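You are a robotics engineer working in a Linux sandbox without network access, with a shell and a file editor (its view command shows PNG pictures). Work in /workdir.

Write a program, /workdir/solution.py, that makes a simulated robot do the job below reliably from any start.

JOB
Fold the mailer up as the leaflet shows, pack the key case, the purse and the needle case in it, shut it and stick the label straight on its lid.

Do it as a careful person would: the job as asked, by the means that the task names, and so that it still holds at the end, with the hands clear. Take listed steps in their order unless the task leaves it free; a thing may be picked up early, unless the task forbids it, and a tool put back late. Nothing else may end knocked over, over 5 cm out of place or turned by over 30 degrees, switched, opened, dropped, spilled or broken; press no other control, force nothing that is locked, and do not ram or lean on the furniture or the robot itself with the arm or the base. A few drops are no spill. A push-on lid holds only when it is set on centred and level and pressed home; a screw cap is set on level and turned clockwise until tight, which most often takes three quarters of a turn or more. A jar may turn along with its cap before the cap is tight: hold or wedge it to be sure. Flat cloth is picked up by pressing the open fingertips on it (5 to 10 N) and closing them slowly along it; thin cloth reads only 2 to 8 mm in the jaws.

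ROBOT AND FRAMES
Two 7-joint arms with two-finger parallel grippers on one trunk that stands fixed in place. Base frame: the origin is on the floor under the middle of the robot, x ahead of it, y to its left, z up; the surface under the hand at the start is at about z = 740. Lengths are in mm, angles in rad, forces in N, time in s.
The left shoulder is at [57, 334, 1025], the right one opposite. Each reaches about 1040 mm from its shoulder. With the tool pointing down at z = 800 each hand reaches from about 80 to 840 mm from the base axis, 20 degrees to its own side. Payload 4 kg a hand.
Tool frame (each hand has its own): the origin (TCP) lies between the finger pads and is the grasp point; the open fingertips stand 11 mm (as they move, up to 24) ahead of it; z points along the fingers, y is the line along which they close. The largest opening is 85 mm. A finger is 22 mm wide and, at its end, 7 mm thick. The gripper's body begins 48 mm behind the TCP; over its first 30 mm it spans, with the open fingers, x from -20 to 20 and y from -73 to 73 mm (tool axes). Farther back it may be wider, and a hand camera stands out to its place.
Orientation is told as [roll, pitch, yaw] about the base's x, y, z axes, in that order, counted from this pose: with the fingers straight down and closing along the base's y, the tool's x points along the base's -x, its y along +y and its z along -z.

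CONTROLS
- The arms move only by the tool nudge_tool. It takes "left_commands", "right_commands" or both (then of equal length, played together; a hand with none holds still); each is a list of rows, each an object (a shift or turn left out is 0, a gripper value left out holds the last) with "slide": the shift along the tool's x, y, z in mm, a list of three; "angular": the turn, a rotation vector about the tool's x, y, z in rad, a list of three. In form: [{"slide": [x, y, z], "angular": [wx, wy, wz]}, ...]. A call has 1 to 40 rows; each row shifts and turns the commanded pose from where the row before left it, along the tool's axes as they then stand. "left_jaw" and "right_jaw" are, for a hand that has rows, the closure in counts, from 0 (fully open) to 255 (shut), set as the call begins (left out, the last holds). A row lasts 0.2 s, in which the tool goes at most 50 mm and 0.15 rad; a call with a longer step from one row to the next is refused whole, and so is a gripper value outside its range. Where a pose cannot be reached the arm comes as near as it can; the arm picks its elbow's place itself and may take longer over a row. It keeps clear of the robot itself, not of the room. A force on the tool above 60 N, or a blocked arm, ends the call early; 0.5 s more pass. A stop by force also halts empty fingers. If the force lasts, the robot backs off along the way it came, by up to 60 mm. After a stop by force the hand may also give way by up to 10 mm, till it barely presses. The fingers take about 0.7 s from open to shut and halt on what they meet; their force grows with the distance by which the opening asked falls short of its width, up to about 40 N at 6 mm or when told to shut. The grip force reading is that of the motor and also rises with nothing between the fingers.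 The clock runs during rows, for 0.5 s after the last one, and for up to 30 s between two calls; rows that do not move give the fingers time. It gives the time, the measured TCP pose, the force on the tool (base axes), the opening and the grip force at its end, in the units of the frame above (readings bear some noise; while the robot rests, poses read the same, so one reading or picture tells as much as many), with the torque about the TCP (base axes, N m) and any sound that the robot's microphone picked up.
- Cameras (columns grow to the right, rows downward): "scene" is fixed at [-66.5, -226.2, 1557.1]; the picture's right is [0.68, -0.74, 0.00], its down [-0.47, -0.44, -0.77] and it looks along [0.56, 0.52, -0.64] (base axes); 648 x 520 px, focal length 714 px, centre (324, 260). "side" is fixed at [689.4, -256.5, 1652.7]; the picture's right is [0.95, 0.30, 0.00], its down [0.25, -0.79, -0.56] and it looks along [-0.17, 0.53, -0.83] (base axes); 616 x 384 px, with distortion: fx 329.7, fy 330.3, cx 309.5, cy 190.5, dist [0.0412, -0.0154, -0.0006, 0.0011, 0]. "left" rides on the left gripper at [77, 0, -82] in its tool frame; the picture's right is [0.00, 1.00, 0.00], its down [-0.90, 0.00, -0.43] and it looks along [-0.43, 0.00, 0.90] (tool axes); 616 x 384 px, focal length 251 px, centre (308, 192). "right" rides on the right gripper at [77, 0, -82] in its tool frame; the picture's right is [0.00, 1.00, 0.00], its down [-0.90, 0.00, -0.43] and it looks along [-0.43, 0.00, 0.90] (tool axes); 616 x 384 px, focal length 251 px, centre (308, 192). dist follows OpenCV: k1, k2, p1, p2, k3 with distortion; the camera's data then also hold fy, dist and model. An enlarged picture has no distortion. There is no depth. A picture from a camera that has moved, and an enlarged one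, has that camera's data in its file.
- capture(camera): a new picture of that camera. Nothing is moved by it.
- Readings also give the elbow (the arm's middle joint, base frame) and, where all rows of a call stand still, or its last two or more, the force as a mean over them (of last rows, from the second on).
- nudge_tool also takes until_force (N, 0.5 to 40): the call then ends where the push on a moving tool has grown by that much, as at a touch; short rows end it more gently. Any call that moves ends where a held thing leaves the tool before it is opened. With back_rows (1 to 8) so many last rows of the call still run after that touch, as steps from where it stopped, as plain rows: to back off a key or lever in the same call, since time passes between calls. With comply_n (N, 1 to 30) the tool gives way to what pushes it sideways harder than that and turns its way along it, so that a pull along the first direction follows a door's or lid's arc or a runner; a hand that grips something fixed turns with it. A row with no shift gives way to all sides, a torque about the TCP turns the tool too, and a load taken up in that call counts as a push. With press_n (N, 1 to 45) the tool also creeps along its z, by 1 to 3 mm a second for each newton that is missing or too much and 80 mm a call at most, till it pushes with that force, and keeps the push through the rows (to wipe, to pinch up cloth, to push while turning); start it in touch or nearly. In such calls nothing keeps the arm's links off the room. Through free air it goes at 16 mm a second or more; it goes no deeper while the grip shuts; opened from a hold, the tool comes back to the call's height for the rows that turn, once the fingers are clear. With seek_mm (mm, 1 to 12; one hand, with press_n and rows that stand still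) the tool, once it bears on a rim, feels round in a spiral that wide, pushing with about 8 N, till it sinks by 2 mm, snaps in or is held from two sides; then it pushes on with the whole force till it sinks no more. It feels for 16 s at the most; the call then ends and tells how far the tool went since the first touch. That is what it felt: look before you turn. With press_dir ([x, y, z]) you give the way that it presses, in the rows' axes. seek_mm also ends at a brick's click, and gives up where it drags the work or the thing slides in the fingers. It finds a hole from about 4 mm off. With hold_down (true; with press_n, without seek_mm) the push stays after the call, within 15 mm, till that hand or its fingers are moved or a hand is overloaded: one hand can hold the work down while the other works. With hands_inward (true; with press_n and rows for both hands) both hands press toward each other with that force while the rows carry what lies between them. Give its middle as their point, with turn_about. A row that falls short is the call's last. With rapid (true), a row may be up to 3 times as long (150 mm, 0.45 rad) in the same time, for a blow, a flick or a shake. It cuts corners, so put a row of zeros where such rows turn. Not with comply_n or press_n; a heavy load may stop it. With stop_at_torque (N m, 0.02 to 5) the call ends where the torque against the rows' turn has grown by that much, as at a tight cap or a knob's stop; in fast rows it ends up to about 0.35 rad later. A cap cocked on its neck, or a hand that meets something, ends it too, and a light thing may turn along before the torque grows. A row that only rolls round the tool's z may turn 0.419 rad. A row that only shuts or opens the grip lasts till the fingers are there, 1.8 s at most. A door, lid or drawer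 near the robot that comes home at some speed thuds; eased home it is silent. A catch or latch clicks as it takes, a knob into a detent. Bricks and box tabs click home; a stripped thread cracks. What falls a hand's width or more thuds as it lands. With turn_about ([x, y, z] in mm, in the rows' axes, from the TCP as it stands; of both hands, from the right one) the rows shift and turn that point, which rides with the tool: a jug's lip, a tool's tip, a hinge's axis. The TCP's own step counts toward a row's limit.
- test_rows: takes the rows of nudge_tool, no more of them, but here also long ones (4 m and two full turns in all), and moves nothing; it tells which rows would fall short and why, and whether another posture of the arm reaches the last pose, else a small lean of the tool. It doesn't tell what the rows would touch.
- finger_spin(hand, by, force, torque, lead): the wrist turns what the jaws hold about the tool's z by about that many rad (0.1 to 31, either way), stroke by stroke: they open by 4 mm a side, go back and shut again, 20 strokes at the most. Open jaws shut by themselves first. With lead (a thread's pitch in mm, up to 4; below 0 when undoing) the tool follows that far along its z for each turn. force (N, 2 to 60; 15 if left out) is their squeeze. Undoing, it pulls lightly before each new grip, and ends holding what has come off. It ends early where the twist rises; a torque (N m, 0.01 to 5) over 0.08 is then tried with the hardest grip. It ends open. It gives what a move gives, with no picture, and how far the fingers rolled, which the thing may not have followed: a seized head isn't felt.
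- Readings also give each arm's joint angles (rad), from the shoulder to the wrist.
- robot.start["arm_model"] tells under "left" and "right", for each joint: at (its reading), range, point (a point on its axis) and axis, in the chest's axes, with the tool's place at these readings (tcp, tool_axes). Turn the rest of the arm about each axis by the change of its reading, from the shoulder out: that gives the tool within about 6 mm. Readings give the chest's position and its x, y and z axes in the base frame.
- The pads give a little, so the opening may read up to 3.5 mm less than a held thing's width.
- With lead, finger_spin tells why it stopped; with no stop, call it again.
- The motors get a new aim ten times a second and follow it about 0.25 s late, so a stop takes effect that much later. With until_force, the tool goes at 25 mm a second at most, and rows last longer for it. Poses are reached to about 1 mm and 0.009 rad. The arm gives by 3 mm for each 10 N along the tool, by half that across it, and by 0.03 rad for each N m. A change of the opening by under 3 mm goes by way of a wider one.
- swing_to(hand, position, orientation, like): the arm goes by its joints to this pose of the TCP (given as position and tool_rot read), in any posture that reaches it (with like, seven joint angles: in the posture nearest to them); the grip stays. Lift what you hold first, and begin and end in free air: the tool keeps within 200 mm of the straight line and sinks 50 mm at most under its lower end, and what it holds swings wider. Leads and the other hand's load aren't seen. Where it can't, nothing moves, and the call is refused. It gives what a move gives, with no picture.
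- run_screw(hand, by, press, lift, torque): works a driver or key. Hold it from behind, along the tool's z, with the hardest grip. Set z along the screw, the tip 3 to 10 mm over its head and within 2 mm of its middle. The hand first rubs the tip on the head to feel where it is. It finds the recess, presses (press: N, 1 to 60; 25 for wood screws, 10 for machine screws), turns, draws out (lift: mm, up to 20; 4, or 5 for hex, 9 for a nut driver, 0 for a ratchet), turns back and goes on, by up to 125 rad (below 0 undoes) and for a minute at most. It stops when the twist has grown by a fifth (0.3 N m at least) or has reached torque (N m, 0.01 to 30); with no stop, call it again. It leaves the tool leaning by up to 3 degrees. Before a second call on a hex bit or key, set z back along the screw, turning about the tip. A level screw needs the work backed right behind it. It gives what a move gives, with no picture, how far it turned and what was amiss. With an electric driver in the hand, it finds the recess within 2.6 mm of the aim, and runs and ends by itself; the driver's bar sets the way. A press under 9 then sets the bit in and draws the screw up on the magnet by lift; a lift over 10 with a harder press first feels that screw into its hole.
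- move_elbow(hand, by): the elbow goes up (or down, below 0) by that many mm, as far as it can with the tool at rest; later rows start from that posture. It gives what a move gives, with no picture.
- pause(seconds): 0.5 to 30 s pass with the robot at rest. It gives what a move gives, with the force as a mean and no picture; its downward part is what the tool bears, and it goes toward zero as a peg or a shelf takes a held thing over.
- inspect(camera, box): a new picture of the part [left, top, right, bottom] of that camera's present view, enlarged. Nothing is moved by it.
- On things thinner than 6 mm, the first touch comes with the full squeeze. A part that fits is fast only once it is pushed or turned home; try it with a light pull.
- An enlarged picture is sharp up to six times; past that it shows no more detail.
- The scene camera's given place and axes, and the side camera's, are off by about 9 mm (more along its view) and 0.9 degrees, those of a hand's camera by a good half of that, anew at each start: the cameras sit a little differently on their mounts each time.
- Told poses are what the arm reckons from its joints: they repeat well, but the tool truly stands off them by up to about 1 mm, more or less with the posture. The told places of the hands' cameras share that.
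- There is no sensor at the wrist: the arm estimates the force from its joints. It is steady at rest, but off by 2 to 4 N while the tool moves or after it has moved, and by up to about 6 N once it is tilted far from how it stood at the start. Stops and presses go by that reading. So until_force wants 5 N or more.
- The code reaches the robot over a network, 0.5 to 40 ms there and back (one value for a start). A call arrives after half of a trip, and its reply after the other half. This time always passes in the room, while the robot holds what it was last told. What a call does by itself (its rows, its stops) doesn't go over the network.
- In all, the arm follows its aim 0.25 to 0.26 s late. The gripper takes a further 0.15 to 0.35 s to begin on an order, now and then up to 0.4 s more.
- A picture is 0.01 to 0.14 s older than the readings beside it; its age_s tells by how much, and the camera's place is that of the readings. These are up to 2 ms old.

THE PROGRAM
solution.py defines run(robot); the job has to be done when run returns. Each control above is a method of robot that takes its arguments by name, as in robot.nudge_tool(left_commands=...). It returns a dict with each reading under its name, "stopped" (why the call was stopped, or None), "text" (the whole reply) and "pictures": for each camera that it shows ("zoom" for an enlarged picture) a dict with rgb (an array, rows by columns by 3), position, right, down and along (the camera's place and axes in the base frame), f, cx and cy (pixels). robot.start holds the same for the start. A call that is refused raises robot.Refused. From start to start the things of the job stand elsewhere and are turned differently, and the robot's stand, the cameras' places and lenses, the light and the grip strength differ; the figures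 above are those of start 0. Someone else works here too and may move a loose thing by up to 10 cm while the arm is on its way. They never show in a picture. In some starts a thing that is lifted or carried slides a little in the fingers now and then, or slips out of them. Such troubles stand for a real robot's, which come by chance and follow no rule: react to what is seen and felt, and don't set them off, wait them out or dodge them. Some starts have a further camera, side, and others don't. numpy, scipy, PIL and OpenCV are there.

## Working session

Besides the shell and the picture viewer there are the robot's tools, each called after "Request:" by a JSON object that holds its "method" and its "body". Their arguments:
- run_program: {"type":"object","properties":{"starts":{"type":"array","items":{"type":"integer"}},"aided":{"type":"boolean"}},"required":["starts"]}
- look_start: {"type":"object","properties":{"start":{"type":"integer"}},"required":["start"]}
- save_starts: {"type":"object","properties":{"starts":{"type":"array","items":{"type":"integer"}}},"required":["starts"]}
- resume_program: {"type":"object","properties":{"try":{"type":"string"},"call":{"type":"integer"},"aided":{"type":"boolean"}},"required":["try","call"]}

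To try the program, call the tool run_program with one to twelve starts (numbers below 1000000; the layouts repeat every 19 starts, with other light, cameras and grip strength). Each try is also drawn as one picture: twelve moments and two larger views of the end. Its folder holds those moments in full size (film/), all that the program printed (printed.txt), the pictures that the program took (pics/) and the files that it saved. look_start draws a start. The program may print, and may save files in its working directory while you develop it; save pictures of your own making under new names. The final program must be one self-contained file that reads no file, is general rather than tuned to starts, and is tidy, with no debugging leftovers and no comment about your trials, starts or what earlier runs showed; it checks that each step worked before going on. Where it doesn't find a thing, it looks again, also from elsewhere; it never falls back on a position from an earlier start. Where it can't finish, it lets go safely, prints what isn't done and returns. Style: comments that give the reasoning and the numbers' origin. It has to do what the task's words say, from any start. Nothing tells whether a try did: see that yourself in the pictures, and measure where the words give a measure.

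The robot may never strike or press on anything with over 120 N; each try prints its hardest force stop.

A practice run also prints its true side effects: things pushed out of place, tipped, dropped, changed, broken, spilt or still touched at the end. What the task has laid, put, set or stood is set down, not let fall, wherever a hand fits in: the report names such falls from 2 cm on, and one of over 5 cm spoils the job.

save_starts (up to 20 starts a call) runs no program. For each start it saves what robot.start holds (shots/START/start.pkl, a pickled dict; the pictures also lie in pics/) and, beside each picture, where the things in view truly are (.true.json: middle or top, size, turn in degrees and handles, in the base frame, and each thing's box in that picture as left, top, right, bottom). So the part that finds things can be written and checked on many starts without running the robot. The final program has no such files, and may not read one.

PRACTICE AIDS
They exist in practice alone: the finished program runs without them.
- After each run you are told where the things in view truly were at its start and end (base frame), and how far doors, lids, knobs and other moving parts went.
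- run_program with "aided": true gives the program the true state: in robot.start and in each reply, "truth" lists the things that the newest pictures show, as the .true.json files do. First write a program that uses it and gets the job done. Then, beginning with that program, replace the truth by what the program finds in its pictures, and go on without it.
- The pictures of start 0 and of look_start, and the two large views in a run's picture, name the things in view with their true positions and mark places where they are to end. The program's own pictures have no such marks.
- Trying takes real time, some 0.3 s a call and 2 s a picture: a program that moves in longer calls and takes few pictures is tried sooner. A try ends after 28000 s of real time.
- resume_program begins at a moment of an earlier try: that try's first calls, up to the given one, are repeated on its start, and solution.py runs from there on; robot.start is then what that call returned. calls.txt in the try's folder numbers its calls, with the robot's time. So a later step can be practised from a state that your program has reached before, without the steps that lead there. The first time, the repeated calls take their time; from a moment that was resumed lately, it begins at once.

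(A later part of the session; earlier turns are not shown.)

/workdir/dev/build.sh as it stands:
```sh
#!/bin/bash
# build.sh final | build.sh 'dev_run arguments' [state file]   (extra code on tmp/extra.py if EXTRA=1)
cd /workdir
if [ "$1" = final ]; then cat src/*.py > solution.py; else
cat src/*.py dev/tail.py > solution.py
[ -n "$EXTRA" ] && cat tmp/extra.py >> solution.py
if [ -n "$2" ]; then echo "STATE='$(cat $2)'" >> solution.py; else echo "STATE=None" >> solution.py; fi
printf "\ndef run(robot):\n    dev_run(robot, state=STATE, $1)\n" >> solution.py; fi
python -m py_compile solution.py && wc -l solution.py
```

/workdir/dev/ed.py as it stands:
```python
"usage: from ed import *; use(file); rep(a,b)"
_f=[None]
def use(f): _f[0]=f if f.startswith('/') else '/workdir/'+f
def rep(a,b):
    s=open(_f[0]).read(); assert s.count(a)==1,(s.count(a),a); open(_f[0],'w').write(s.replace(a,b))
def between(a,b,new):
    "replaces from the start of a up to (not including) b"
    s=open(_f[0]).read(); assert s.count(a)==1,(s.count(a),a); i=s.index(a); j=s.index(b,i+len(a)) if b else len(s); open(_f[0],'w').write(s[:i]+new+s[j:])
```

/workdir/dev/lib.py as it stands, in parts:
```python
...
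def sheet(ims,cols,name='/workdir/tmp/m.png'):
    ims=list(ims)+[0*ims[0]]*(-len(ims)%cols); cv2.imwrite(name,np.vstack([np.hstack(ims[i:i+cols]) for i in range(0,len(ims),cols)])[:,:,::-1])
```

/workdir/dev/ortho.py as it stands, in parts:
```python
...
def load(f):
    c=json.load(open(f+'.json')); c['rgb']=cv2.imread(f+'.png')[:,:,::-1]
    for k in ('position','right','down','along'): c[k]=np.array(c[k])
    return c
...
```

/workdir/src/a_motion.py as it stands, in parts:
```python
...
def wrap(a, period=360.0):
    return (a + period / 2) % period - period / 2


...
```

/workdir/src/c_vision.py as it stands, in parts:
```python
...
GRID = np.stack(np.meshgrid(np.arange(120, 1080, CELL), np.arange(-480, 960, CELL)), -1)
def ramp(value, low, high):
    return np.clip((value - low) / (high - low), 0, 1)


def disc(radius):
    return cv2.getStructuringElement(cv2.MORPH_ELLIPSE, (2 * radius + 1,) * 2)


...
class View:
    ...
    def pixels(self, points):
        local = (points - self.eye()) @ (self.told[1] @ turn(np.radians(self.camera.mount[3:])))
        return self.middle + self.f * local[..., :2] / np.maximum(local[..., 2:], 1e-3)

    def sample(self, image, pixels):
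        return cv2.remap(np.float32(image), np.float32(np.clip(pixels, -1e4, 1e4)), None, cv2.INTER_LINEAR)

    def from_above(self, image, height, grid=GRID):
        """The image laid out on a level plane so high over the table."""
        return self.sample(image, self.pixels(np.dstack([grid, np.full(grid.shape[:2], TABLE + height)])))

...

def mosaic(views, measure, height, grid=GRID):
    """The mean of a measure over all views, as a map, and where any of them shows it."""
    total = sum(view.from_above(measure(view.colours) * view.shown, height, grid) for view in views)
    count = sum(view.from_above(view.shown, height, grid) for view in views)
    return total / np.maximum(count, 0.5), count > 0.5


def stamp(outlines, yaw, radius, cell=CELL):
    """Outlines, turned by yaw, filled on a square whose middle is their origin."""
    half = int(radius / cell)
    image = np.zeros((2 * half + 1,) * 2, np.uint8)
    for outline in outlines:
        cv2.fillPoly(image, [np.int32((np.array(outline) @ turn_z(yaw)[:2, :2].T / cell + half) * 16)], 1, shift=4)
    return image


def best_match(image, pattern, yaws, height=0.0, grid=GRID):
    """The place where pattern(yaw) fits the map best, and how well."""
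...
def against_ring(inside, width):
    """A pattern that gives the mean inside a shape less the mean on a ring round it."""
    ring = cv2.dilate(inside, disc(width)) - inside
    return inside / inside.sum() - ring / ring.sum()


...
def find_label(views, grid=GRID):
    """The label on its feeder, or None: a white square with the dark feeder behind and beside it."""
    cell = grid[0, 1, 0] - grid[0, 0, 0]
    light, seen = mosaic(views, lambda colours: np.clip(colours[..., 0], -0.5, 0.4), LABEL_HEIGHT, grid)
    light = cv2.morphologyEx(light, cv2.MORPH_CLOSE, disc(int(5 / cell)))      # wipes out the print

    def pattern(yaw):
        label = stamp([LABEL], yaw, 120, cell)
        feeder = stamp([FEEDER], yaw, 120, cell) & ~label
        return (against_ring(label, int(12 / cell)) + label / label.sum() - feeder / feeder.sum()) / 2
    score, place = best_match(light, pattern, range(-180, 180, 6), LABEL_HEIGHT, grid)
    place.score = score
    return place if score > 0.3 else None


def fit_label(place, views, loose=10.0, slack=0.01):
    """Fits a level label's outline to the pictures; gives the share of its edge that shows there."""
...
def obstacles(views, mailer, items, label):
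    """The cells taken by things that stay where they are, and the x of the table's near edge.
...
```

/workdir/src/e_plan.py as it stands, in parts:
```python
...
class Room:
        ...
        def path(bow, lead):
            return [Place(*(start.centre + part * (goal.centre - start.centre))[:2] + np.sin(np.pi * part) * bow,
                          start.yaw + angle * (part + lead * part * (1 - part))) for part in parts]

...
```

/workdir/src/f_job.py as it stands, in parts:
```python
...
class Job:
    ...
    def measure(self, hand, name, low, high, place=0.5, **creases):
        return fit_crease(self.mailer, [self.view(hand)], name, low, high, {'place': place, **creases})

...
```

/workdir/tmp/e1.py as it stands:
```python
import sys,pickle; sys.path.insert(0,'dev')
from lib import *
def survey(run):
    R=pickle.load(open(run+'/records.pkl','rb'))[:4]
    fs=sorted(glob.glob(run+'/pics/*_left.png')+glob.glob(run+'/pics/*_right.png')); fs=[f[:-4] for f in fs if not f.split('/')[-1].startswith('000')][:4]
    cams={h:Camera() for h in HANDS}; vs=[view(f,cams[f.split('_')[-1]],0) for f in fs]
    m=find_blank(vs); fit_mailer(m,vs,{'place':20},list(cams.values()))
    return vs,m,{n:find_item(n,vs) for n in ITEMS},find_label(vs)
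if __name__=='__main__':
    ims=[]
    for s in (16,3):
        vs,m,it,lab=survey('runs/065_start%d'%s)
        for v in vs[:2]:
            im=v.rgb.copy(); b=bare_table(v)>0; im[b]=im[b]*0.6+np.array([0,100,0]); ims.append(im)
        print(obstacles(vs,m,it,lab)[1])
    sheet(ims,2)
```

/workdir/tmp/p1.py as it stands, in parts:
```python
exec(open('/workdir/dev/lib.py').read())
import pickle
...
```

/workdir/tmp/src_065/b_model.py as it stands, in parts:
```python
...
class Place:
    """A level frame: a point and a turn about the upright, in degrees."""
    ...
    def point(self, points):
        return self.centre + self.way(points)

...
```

```bash
cd /workdir; cat > tmp/ed1.py <<'E'
import sys; sys.path.insert(0,'/workdir/dev')
from ed import *
use('/workdir/src/c_vision.py')
rep("""    light, seen = mosaic(views, lambda colours: np.clip(colours[..., 0], -0.5, 0.4), LABEL_HEIGHT, grid)
""","""    # Both are colourless; wood and card, over 0.3 warmer than the table, count as neither.
    light, _ = mosaic(views, lambda colours: np.clip(colours[..., 0], -0.5, 0.4) * (1 - ramp(colours[..., 1], 0.2, 0.35)),
                      LABEL_HEIGHT, grid)
""")
E
python tmp/ed1.py
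cat > tmp/e3.py <<'E'
exec(open('tmp/e1.py').read().split("if __name__")[0])
for run in sorted(glob.glob('runs/06[345]_*')):
    vs,m,it,lab=survey(run)
    R=pickle.load(open(run+'/records.pkl','rb'))[:4]; T={}
    for r in R: T.update(r['truth'])
    t=T['label']
    light,_=mosaic(vs, lambda colours: np.clip(colours[..., 0], -0.5, 0.4) * (1 - ramp(colours[..., 1], 0.2, 0.35)),75)
    light = cv2.morphologyEx(light, cv2.MORPH_CLOSE, disc(1))
    def pattern(yaw):
        label = stamp([LABEL], yaw, 120, 4)
        feeder = stamp([FEEDER], yaw, 120, 4) & ~label
        return (against_ring(label, 3) + label / label.sum() - feeder / feeder.sum()) / 2
    sc=[best_match(light,pattern,[t['yaw']+k])[0] for k in (0,90,180,270)]
    P=Place(*t['centre'][:2],t['yaw'],815)
    c=np.array([v.sample(v.colours,v.pixels(P.point([[(0,70,0),(-30,0,0)]])))[0] for v in vs[3:]])
    print(run[5:],lab.centre[:2]-t['centre'][:2],lab.yaw-t['yaw'],np.round(sc,2).tolist(),np.round(c,2).tolist())
E
python tmp/e3.py
```

```text
063_start0 [-3.  3.] -1.0 [0.7099999785423279, 0.6399999856948853, 0.5699999928474426, 0.6100000143051147] [[[-0.5199999809265137, -0.0, -0.009999999776482582], [0.5299999713897705, 0.14000000059604645, -0.009999999776482582]]]
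063_start12 [1. 0.] -3.0 [0.6299999952316284, 0.5899999737739563, 0.47999998927116394, 0.5199999809265137] [[[-0.25999999046325684, -0.019999999552965164, -0.009999999776482582], [0.49000000953674316, 0.12999999523162842, -0.009999999776482582]]]
063_start15 [ 3. -2.] 1.0 [0.7099999785423279, 0.699999988079071, 0.6200000047683716, 0.6200000047683716] [[[-0.49000000953674316, -0.05000000074505806, -0.0], [0.3100000023841858, 0.029999999329447746, -0.029999999329447746]]]
063_start17 [-2. -1.] -1.0 [0.6600000262260437, 0.5899999737739563, 0.5099999904632568, 0.5400000214576721] [[[-0.36000001430511475, -0.019999999552965164, -0.019999999552965164], [0.4300000071525574, 0.11999999731779099, -0.019999999552965164]]]
063_start7 [1. 0.] -5.0 [0.6100000143051147, 0.5899999737739563, 0.5400000214576721, 0.5400000214576721] [[[-0.3199999928474426, 0.009999999776482582, -0.009999999776482582], [0.3400000035762787, 0.07999999821186066, -0.009999999776482582]]]
063_start9 [ 1. -1.] 1.0 [0.6399999856948853, 0.6200000047683716, 0.5400000214576721, 0.5400000214576721] [[[-0.33000001311302185, -0.019999999552965164, -0.019999999552965164], [0.44999998807907104, 0.05999999865889549, -0.009999999776482582]]]
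064_start15 [ 3. -2.] 1.0 [0.7099999785423279, 0.699999988079071, 0.6200000047683716, 0.6299999952316284] [[[-0.5, -0.05000000074505806, -0.009999999776482582], [0.23999999463558197, 0.05000000074505806, -0.029999999329447746]]]
064_start17 [-2. -1.] -1.0 [0.6700000166893005, 0.5899999737739563, 0.5199999809265137, 0.5400000214576721] [[[-0.36000001430511475, -0.019999999552965164, -0.019999999552965164], [0.4399999976158142, 0.11999999731779099, -0.009999999776482582]]]
064_start7 [1. 0.] 1.0 [0.6499999761581421, 0.6399999856948853, 0.5699999928474426, 0.5799999833106995] [[[-0.3199999928474426, -0.0, -0.019999999552965164], [0.3100000023841858, 0.07999999821186066, -0.009999999776482582]]]
064_start8 [0. 0.] -1.0 [0.6700000166893005, 0.5899999737739563, 0.49000000953674316, 0.5299999713897705] [[[-0.4699999988079071, -0.029999999329447746, -0.009999999776482582], [0.5, 0.03999999910593033, -0.019999999552965164]]]
064_start9 [ 1. -1.] 1.0 [0.6399999856948853, 0.6200000047683716, 0.5400000214576721, 0.5400000214576721] [[[-0.3400000035762787, -0.019999999552965164, -0.019999999552965164], [0.41999998688697815, 0.07000000029802322, -0.009999999776482582]]]
065_start0 [-3.  3.] -1.0 [0.7099999785423279, 0.6399999856948853, 0.5699999928474426, 0.6100000143051147] [[[-0.5299999713897705, 0.009999999776482582, -0.009999999776482582], [0.49000000953674316, 0.14000000059604645, -0.009999999776482582]]]
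065_start10 [0. 1.] -1.0 [0.6800000071525574, 0.6700000166893005, 0.5899999737739563, 0.5899999737739563] [[[-0.3799999952316284, -0.019999999552965164, -0.009999999776482582], [0.6600000262260437, 0.05999999865889549, -0.009999999776482582]]]
065_start12 [1. 0.] -3.0 [0.6299999952316284, 0.5899999737739563, 0.49000000953674316, 0.5199999809265137] [[[-0.25999999046325684, -0.019999999552965164, -0.009999999776482582], [0.49000000953674316, 0.12999999523162842, -0.009999999776482582]]]
065_start14 [-2. -2.] 90.0 [0.49000000953674316, 0.5299999713897705, 0.4699999988079071, 0.4399999976158142] [[[-0.09000000357627869, 0.0, -0.009999999776482582], [0.4300000071525574, 0.029999999329447746, -0.0]]]
065_start16 [-1. -3.] 1.0 [0.5899999737739563, 0.5699999928474426, 0.46000000834465027, 0.46000000834465027] [[[-0.47999998927116394, 0.0, -0.009999999776482582], [0.15000000596046448, 0.029999999329447746, -0.029999999329447746]]]
065_start17 [-2. -1.] -1.0 [0.6600000262260437, 0.5899999737739563, 0.5199999809265137, 0.5400000214576721] [[[-0.36000001430511475, -0.029999999329447746, -0.019999999552965164], [0.4699999988079071, 0.11999999731779099, -0.019999999552965164]]]
065_start3 [ 1. -1.] 0.0 [0.6000000238418579, 0.5899999737739563, 0.5099999904632568, 0.5099999904632568] [[[-0.30000001192092896, -0.009999999776482582, -0.019999999552965164], [0.49000000953674316, 0.05999999865889549, -0.009999999776482582]]]
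065_start7 [1. 0.] 1.0 [0.6499999761581421, 0.6399999856948853, 0.5699999928474426, 0.5799999833106995] [[[-0.3199999928474426, -0.0, -0.019999999552965164], [0.3100000023841858, 0.07999999821186066, -0.009999999776482582]]]
```

```bash
cd /workdir; cat > tmp/e3.py <<'E'
exec(open('tmp/e1.py').read().split("if __name__")[0])
ims=[]
for run in ['runs/065_start14','runs/065_start3','runs/065_start10','runs/063_start15']:
    vs,m,it,lab=survey(run)
    R=pickle.load(open(run+'/records.pkl','rb'))[:4]; T={}
    for r in R: T.update(r['truth'])
    t=T['label']; P=Place(*t['centre'][:2],t['yaw'],815)
    g=np.stack(np.meshgrid(np.arange(-150,150,1.),np.arange(150,-150,-1.)),-1); G=P.point(np.dstack([g,0*g[...,0]]))[...,:2]
    for v in vs:
        im=np.uint8(v.from_above(v.rgb,75,G)*(.3+.7*v.from_above(v.shown,75,G)[...,None]))
        cv2.polylines(im,[np.int32(np.array(FEEDER)*(1,-1)+150)],1,(255,0,0)); ims.append(im)
print([ (k,v) for k,v in T.items() if 'feeder' in k or 'label' in k])
sheet(ims,4)
E
python tmp/e3.py
```

```text
[('label', {'name': 'label', 'centre': [757.0, -6.0, 815.0], 'size': [92.0, 92.0, 0.0], 'yaw': -103.0, 'tilt': 0, 'foot_top_z': [814.0, 816.0]}), ('label feeder', {'name': 'label feeder', 'centre': [793.0, -15.0, 777.0], 'size': [120.0, 118.0, 75.0], 'yaw': -103.0, 'tilt': 0, 'foot_top_z': [740.0, 815.0]})]
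```

View /workdir/tmp/m.png

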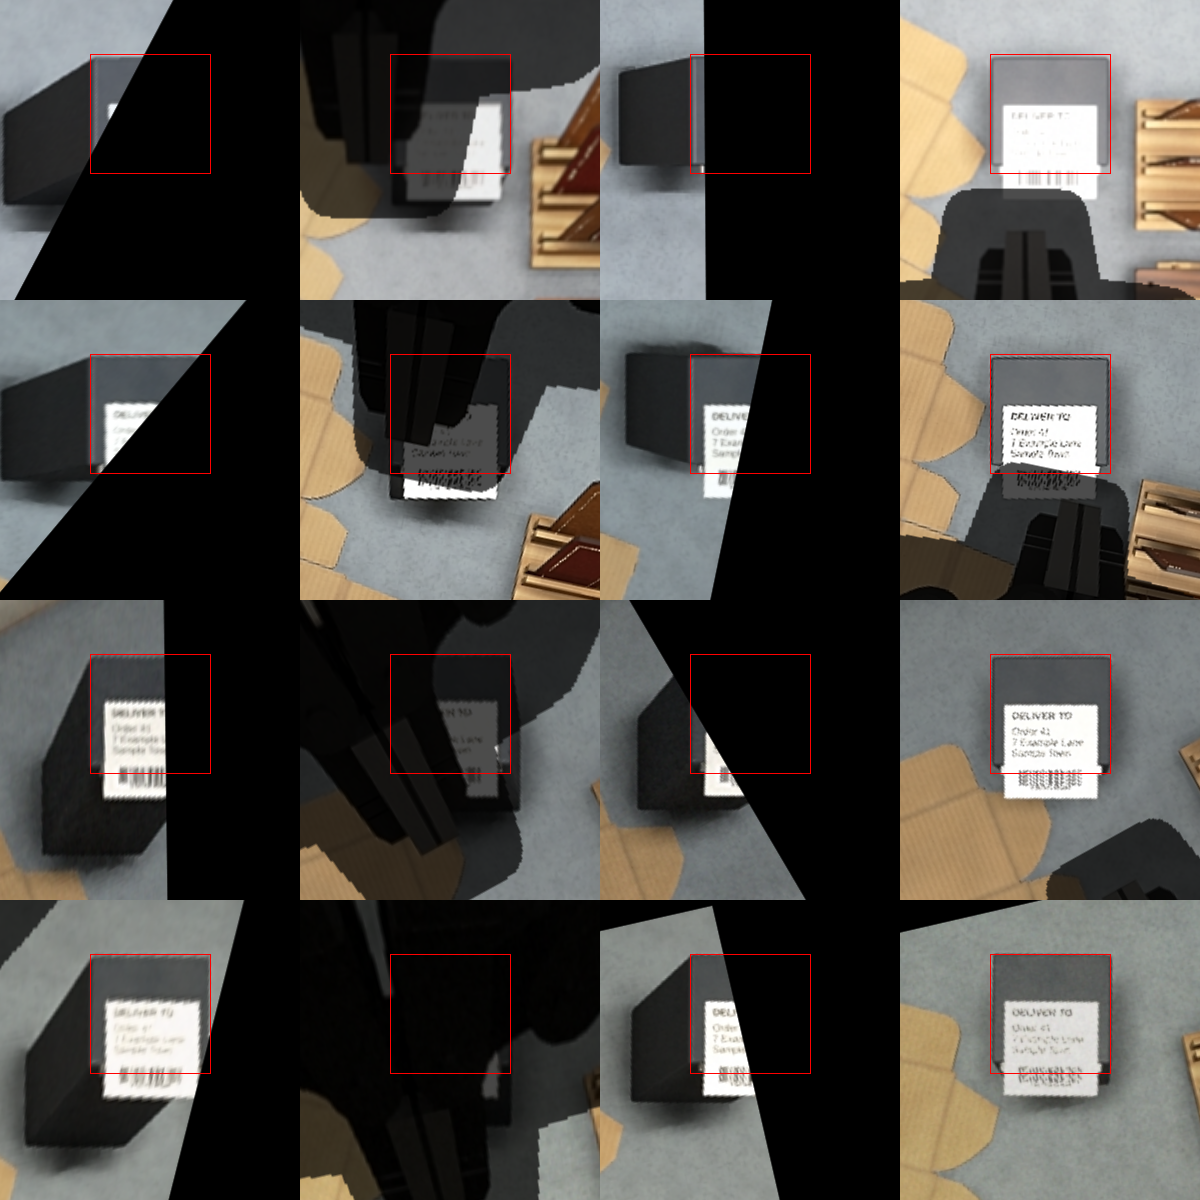

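```bash
cd /workdir; cat > tmp/ed1.py <<'E'
import sys; sys.path.insert(0,'/workdir/dev')
from ed import *
use('/workdir/src/c_vision.py')
between('def mosaic(','def stamp(','''def mosaic(views, measure, height, grid=GRID):
    """A measure as a map, and where any view shows it. Steep views count most: they see no side walls."""
    total = count = 0.0
    for view in views:
        eye = view.eye()
        weight = np.cos(np.arctan2(np.linalg.norm(grid - eye[:2], axis=-1), eye[2] - TABLE - height)) ** 8
        total = total + weight * view.from_above(measure(view.colours) * view.shown, height, grid)
        count = count + weight * view.from_above(view.shown, height, grid)
    return total / np.maximum(count, 1e-9), count > 0


''')
rep("""        feeder = stamp([FEEDER], yaw, 120, cell) & ~label
        return (against_ring(label, int(12 / cell)) + label / label.sum() - feeder / feeder.sum()) / 2
""","""        whole = stamp([FEEDER, LABEL], yaw, 120, cell)
        feeder, ring = whole - label, cv2.dilate(whole, disc(int(12 / cell))) - whole
        return (against_ring(label, int(12 / cell)) + ring / ring.sum() - feeder / feeder.sum()) / 2
""")
rep("""place if score > 0.3 else None""","""place if score > 0.2 else None""")
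E
python tmp/ed1.py; grep -n "def mosaic" -A12 src/c_vision.py | tail -5
cat > tmp/e3.py <<'E'
exec(open('tmp/e1.py').read().split("if __name__")[0])
for run in sorted(glob.glob('runs/06[345]_*')):
    vs,m,it,lab=survey(run)
    R=pickle.load(open(run+'/records.pkl','rb'))[:4]; T={}
    for r in R: T.update(r['truth'])
    t=T['label']
    light,_=mosaic(vs, lambda colours: np.clip(colours[..., 0], -0.5, 0.4) * (1 - ramp(colours[..., 1], 0.2, 0.35)),75)
    light = cv2.morphologyEx(light, cv2.MORPH_CLOSE, disc(1)); cell=4
    def pattern(yaw):
        label = stamp([LABEL], yaw, 120, 4)
        whole = stamp([FEEDER, LABEL], yaw, 120, cell)
        feeder, ring = whole - label, cv2.dilate(whole, disc(int(12 / cell))) - whole
        return (against_ring(label, int(12 / cell)) + ring / ring.sum() - feeder / feeder.sum()) / 2
    sc=[best_match(light,pattern,[t['yaw']+k])[0] for k in (0,90,180,270)]
    far=light.copy(); far[np.linalg.norm(GRID-t['centre'][:2],axis=-1)<130]=0
    print(run[5:],lab.centre[:2]-t['centre'][:2],lab.yaw-t['yaw'],' '.join('%.2f'%s for s in sc),'else %.2f'%best_match(far,pattern,range(-180,180,10))[0],'blank %.2f'%m.score,*['%s %.0f %.2f'%(it[k].centre[:2]-T[k]['centre'][:2],wrap(it[k].yaw-T[k]['yaw'],180),it[k].score) for k in ITEMS])
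E
python tmp/e3.py
```

```text
101-    return total / np.maximum(count, 1e-9), count > 0
102-
103-
104-def stamp(outlines, yaw, radius, cell=CELL):
105-    """Outlines, turned by yaw, filled on a square whose middle is their origin."""
063_start0 [-3.  3.] -1.0 0.44 0.35 0.30 0.34 else 0.18 blank 0.89 [1. 1.] -1 0.67 [-1. -5.] -5 0.63 [ 2. -7.] -7 0.51
063_start12 [1. 0.] -3.0 0.34 0.22 0.19 0.26 else 0.17 blank 0.92 [-2.  3.] -4 0.75 [ 2. -3.] -9 0.72 [-1. -6.] -6 0.50
063_start15 [ 3. -2.] 1.0 0.43 0.34 0.32 0.36 else 0.19 blank 0.91 [-4. -1.] -1 0.79 [0. 0.] 1 0.76 [-3.  1.] -4 0.70
063_start17 [ 2. -1.] -1.0 0.37 0.27 0.26 0.32 else 0.20 blank 0.91 [-5. -5.] -3 0.81 [-2. -3.] -1 0.73 [-1. -6.] 0 0.69
063_start7 [5. 0.] -5.0 0.33 0.30 0.31 0.29 else 0.20 blank 0.71 [-3.  0.] -4 0.75 [-6. -3.] -2 0.81 [-1. -1.] 2 0.58
063_start9 [ 1. -1.] 1.0 0.38 0.27 0.24 0.27 else 0.18 blank 0.86 [-3.  2.] -1 0.81 [-2.  3.] 6 0.79 [1. 1.] 0 0.62
064_start15 [ 3. -2.] 1.0 0.43 0.34 0.32 0.36 else 0.19 blank 0.92 [-4. -1.] -1 0.77 [0. 0.] -17 0.76 [-3.  1.] -4 0.68
064_start17 [-2. -1.] -1.0 0.38 0.27 0.26 0.32 else 0.20 blank 0.91 [-5. -5.] -1 0.80 [-2. -3.] -1 0.74 [-5. -6.] -2 0.66
064_start7 [1. 0.] 1.0 0.35 0.33 0.34 0.31 else 0.20 blank 0.71 [-3.  0.] -4 0.76 [-6. -3.] -2 0.81 [-1. -1.] 2 0.62
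064_start8 [0. 0.] -1.0 0.44 0.29 0.26 0.33 else 0.20 blank 0.84 [2. 4.] 0 0.67 [-3.  0.] 2 0.63 [ 0. -3.] 1 0.54
064_start9 [ 1. -1.] 1.0 0.38 0.27 0.24 0.27 else 0.18 blank 0.86 [-3. -2.] 1 0.81 [-2.  3.] 6 0.79 [1. 1.] 0 0.64
065_start0 [-3.  3.] -1.0 0.44 0.35 0.30 0.34 else 0.18 blank 0.89 [1. 1.] -3 0.67 [-5. -5.] -5 0.64 [ 2. -7.] -7 0.50
065_start10 [0. 1.] -1.0 0.40 0.28 0.23 0.29 else 0.23 blank 0.89 [-3.  1.] 2 0.75 [1. 0.] 2 0.66 [1. 1.] -12 0.63
065_start12 [1. 0.] -3.0 0.34 0.23 0.19 0.26 else 0.17 blank 0.92 [-2.  3.] -4 0.75 [-2.  1.] -9 0.71 [-1. -2.] -6 0.49
065_start14 [2. 2.] 174.0 0.25 0.19 0.25 0.20 else 0.20 blank 0.88 [-2.  0.] -2 0.75 [-1. -4.] 5 0.71 [-5.  0.] -7 0.65
065_start16 [-1. -3.] 1.0 0.33 0.25 0.22 0.26 else 0.19 blank 0.91 [-3.  1.] 1 0.71 [-3.  0.] -6 0.73 [-6.  2.] 3 0.53
065_start17 [ 2. -1.] -1.0 0.38 0.27 0.26 0.32 else 0.20 blank 0.91 [-5. -5.] -1 0.81 [-2. -3.] -1 0.74 [-5. -6.] -2 0.66
065_start3 [-3. -1.] 0.0 0.33 0.30 0.32 0.28 else 0.20 blank 0.88 [ 0. -1.] -6 0.69 [-4. -1.] 1 0.73 [4. 3.] -8 0.60
065_start7 [1. 0.] 1.0 0.35 0.33 0.34 0.31 else 0.20 blank 0.71 [-3.  0.] -4 0.76 [-6. -3.] -2 0.81 [-1. -1.] 2 0.62
```

```bash
cd /workdir; cat > tmp/e3.py <<'E'
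exec(open('tmp/e1.py').read().split("if __name__")[0])
def pattern(yaw,cell=4):
    label = stamp([LABEL], yaw, 120, 4)
    whole = stamp([FEEDER, LABEL], yaw, 120, cell)
    feeder, ring = whole - label, cv2.dilate(whole, disc(int(12 / cell))) - whole
    return (against_ring(label, int(12 / cell)) + ring / ring.sum() - feeder / feeder.sum()) / 2
ims=[]
for run in sorted(glob.glob('runs/06[345]_*')):
    if run[5:] in ('064_start15','064_start17','064_start9','065_start0','065_start12','065_start17','065_start7'): continue
    vs,m,it,lab=survey(run)
    R=pickle.load(open(run+'/records.pkl','rb'))[:4]; T={}
    for r in R: T.update(r['truth'])
    t=T['label']
    light,_=mosaic(vs, lambda colours: np.clip(colours[..., 0], -0.5, 0.4) * (1 - ramp(colours[..., 1], 0.2, 0.35)),75)
    c=np.int32((t['centre'][:2]-GRID[0,0])/4); r=45
    ims.append(cv2.resize(np.dstack([np.uint8((light[c[1]-r:c[1]+r,c[0]-r:c[0]+r]+.5)*280)]*3),None,fx=3,fy=3,interpolation=0))
sheet(ims,4)
E
python tmp/e3.py
```

```text
(no output)
```

View /workdir/tmp/m.png

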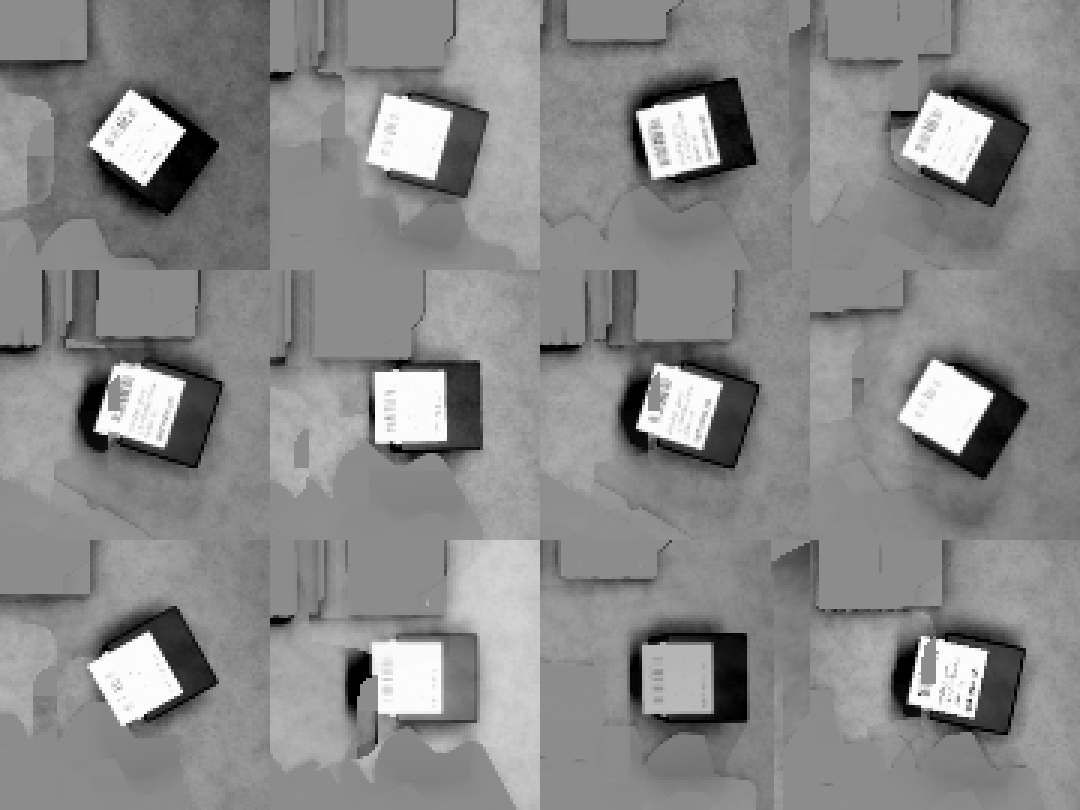

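```bash
cd /workdir; cat > tmp/ed1.py <<'E'
import sys; sys.path.insert(0,'/workdir/dev')
from ed import *
use('/workdir/src/c_vision.py')
between("    score, place = best_match(light, pattern, range(-180, 180, 6)","def fit_label(","""    # The label juts out toward the robot, or no hand could take it.
    _, place = best_match(light, pattern, range(-144, -35, 6), LABEL_HEIGHT, grid)
    return place if fit_label(place, [min(views, key=lambda view: np.linalg.norm(view.eye() - place.centre))]) > 0.4 else None


""")
E
python tmp/ed1.py
cat > tmp/e3.py <<'E'
exec(open('tmp/e1.py').read().split("if __name__")[0])
for run in sorted(glob.glob('runs/06[345]_*')):
    vs,m,it,lab=survey(run)
    R=pickle.load(open(run+'/records.pkl','rb'))[:4]; T={}
    for r in R: T.update(r['truth'])
    t=T['label']
    if lab is None: print(run,None); lab=Place(*t['centre'][:2],t['yaw'],815)
    print(run[5:],lab.centre[:2]-t['centre'][:2],'%.1f'%(lab.yaw-t['yaw']),*['%.2f(%.0f)'%(fit_label(Place(*lab.centre[:2],lab.yaw,815),[v]),np.linalg.norm(v.eye()-lab.centre)) for v in vs],'| %.2f'%max(fit_label(Place(*(lab.centre[:2]+d),lab.yaw,815),[vs[3]]) for d in [(0,-130),(100,0),(0,140),(-100,-100),(120,-200)]))
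E
python tmp/e3.py
```

```text
063_start0 [-1.9  0.6] -0.6 0.45(826) 0.00(539) 0.30(693) 0.97(435) | 0.16
063_start12 [1.  0.8] -0.1 0.56(791) 0.00(518) 0.46(675) 0.95(425) | 0.27
063_start15 [ 1.6 -1. ] -0.5 0.93(850) 0.00(596) 0.46(696) 0.98(462) | 0.18
063_start17 [-0.5  0.4] 0.2 0.82(735) 0.07(494) 1.00(626) 0.95(434) | 0.11
063_start7 [ 3.3 -2.6] 0.3 0.33(774) 0.35(475) 0.44(676) 0.63(419) | 0.71
063_start9 [ 2.1 -0.4] -0.4 0.35(863) 0.19(555) 0.00(739) 0.95(439) | 0.47
064_start15 [ 1.8 -1.2] -0.6 0.94(851) 0.00(596) 0.44(695) 0.98(462) | 0.16
064_start17 [-0.6  0. ] 0.2 0.85(735) 0.08(493) 1.00(625) 0.96(434) | 0.11
064_start7 [ 0.5 -0. ] 0.0 0.33(772) 0.30(467) 0.45(673) 0.63(412) | 0.71
064_start8 [-0.6  0.4] -0.6 0.94(773) 0.00(529) 0.78(642) 0.95(436) | 0.21
064_start9 [ 2.1 -0.5] -0.3 0.35(864) 0.19(555) 0.00(739) 0.95(439) | 0.57
065_start0 [-1.8  0.6] -0.6 0.44(826) 0.00(539) 0.25(694) 0.97(435) | 0.16
065_start10 [-1.3  0.2] -0.0 0.57(826) 0.07(543) 0.27(698) 0.96(441) | 0.19
065_start12 [1.1 0.5] -0.1 0.59(791) 0.00(517) 0.48(676) 0.95(426) | 0.25
065_start14 [-1.8  0.4] -0.1 0.08(814) 0.43(496) 0.17(708) 0.72(427) | 0.71
065_start16 [0.3 0.1] 0.3 1.00(860) 0.00(593) 0.52(700) 0.96(450) | 0.14
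065_start17 [-0.4 -0.1] 0.3 0.85(735) 0.08(494) 1.00(626) 0.95(434) | 0.11
065_start3 [-2.1  0.6] -0.2 0.31(756) 0.33(468) 0.44(656) 0.58(420) | 0.32
065_start7 [ 0.5 -0. ] -0.0 0.33(772) 0.30(467) 0.45(673) 0.63(412) | 0.71
```

```bash
cd /workdir; cat > tmp/e4.py <<'E'
exec(open('tmp/e1.py').read().split("if __name__")[0])
vs,m,it,lab=survey('runs/065_start14'); H,edge=obstacles(vs,m,it,lab)
pickle.dump((H,edge,(*m.centre[:2],m.yaw),{k:(*p.centre[:2],p.yaw) for k,p in it.items()},(*lab.centre[:2],lab.yaw)),open('tmp/map14.pkl','wb'))
E
python tmp/e4.py; python tmp/p1.py | cut -c1-170; (python dev/sweep.py 3 5 > tmp/o1 2>&1 & python dev/sweep.py 17 14 > tmp/o2 2>&1; wait; cat tmp/o1 tmp/o2)
```

```text
0 A [447. 261.] -94.0 B [500. 230.] -94.0 235.0 low 14 feed 6 mid 22 high 6 late 42 path 14 moved 1 askew 0 1.0s
1 A [453. 279.] -94.0 B [500. 230.] -94.0 235.0 low 16 feed 49 mid 24 high 20 late 72 path 16 moved 2 askew 20 1.1s
2 A [453. 285.] -90.0 B [500. 230.] -94.0 235.0 low 43 feed 38 mid -9 high -25 late 53 path 22 moved 0 askew 15 0.8s
3 A [435. 321.] -106.0 B [480. 260.] -102.0 235.0 low 8 feed -18 mid 8 high 13 late 28 path 8 moved 3 askew 5 1.2s
4 A [453. 285.] -94.0 B [500. 230.] -94.0 235.0 low 79 feed 69 mid 44 high 24 late 94 path 8 moved 2 askew 30 1.3s
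5 A [441. 345.] -98.0 B [500. 230.] -94.0 235.0 low 38 feed -4 mid 74 high 83 late 37 path 8 moved 1 askew 25 1.0s
6 A [453. 303.] -90.0 B [500. 230.] -94.0 235.0 low 68 feed 99 mid 12 high -8 late 141 path 70 moved 2 askew -5 0.9s
7 A [447. 333.] -98.0 B [500. 230.] -94.0 235.0 low 23 feed 4 mid 40 high 20 late 36 path 17 moved 1 askew 0 1.8s
8 A [447. 309.] -98.0 B [500. 230.] -94.0 255.0 low 22 feed 6 mid 21 high 4 late 28 path 22 moved 2 askew 10 1.0s
9 A [453. 261.] -90.0 B [500. 230.] -94.0 235.0 low 48 feed 47 mid 20 high 4 late 117 path 14 moved 1 askew 10 1.2s
10 A [453. 273.] -94.0 B [500. 230.] -94.0 235.0 low 20 feed 17 mid 28 high 20 late 67 path 9 moved 1 askew 25 1.1s
11 A [447. 297.] -98.0 B [500. 230.] -94.0 235.0 low 36 feed 4 mid 56 high 36 late 56 path 34 moved 2 askew 25 1.0s
12 A [453. 303.] -90.0 B [500. 230.] -94.0 235.0 low 26 feed 4 mid 12 high -8 late 54 path 22 moved 1 askew 5 1.0s
13 A [453. 285.] -94.0 B [500. 230.] -94.0 235.0 low 48 feed 120 mid 43 high 28 late 118 path 20 moved 2 askew 25 1.2s
14 A [453. 285.] -94.0 B [500. 230.] -94.0 235.0 low 22 feed 4 mid 44 high 28 late 108 path 16 moved 2 askew 15 1.1s
15 A [459. 309.] -94.0 B [500. 230.] -94.0 235.0 low 98 feed 90 mid 66 high 48 late 94 path 24 moved 2 askew 20 0.8s
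16 A [463. 309.] -98.0 B [500. 230.] -94.0 235.0 low 103 feed 105 mid 79 high 44 late 97 path 24 moved 2 askew 20 0.8s
17 A [435. 345.] -106.0 B [485. 245.] -94.0 295.0 low 9 feed -11 mid 16 high -17 late 13 path 9 moved 0 askew 5 1.2s
18 A [447. 339.] -98.0 B [500. 230.] -94.0 245.0 low 17 feed 4 mid 25 high 24 late 23 path 16 moved 1 askew -5 0.9s
3 feeder {'true_wall_back': 6} over {'side_wall_leftl': 120}
3 t578 
5 feeder {'true_wall_back': 11} over {}
5 t574 
17 feeder {'true_wall_back': 3} over {}
17 t576 
14 feeder {'ear_right_back': 9} over {}
14 t573 
```

```bash
cd /workdir
dev/build.sh ""
```

```text
1864 solution.py
```

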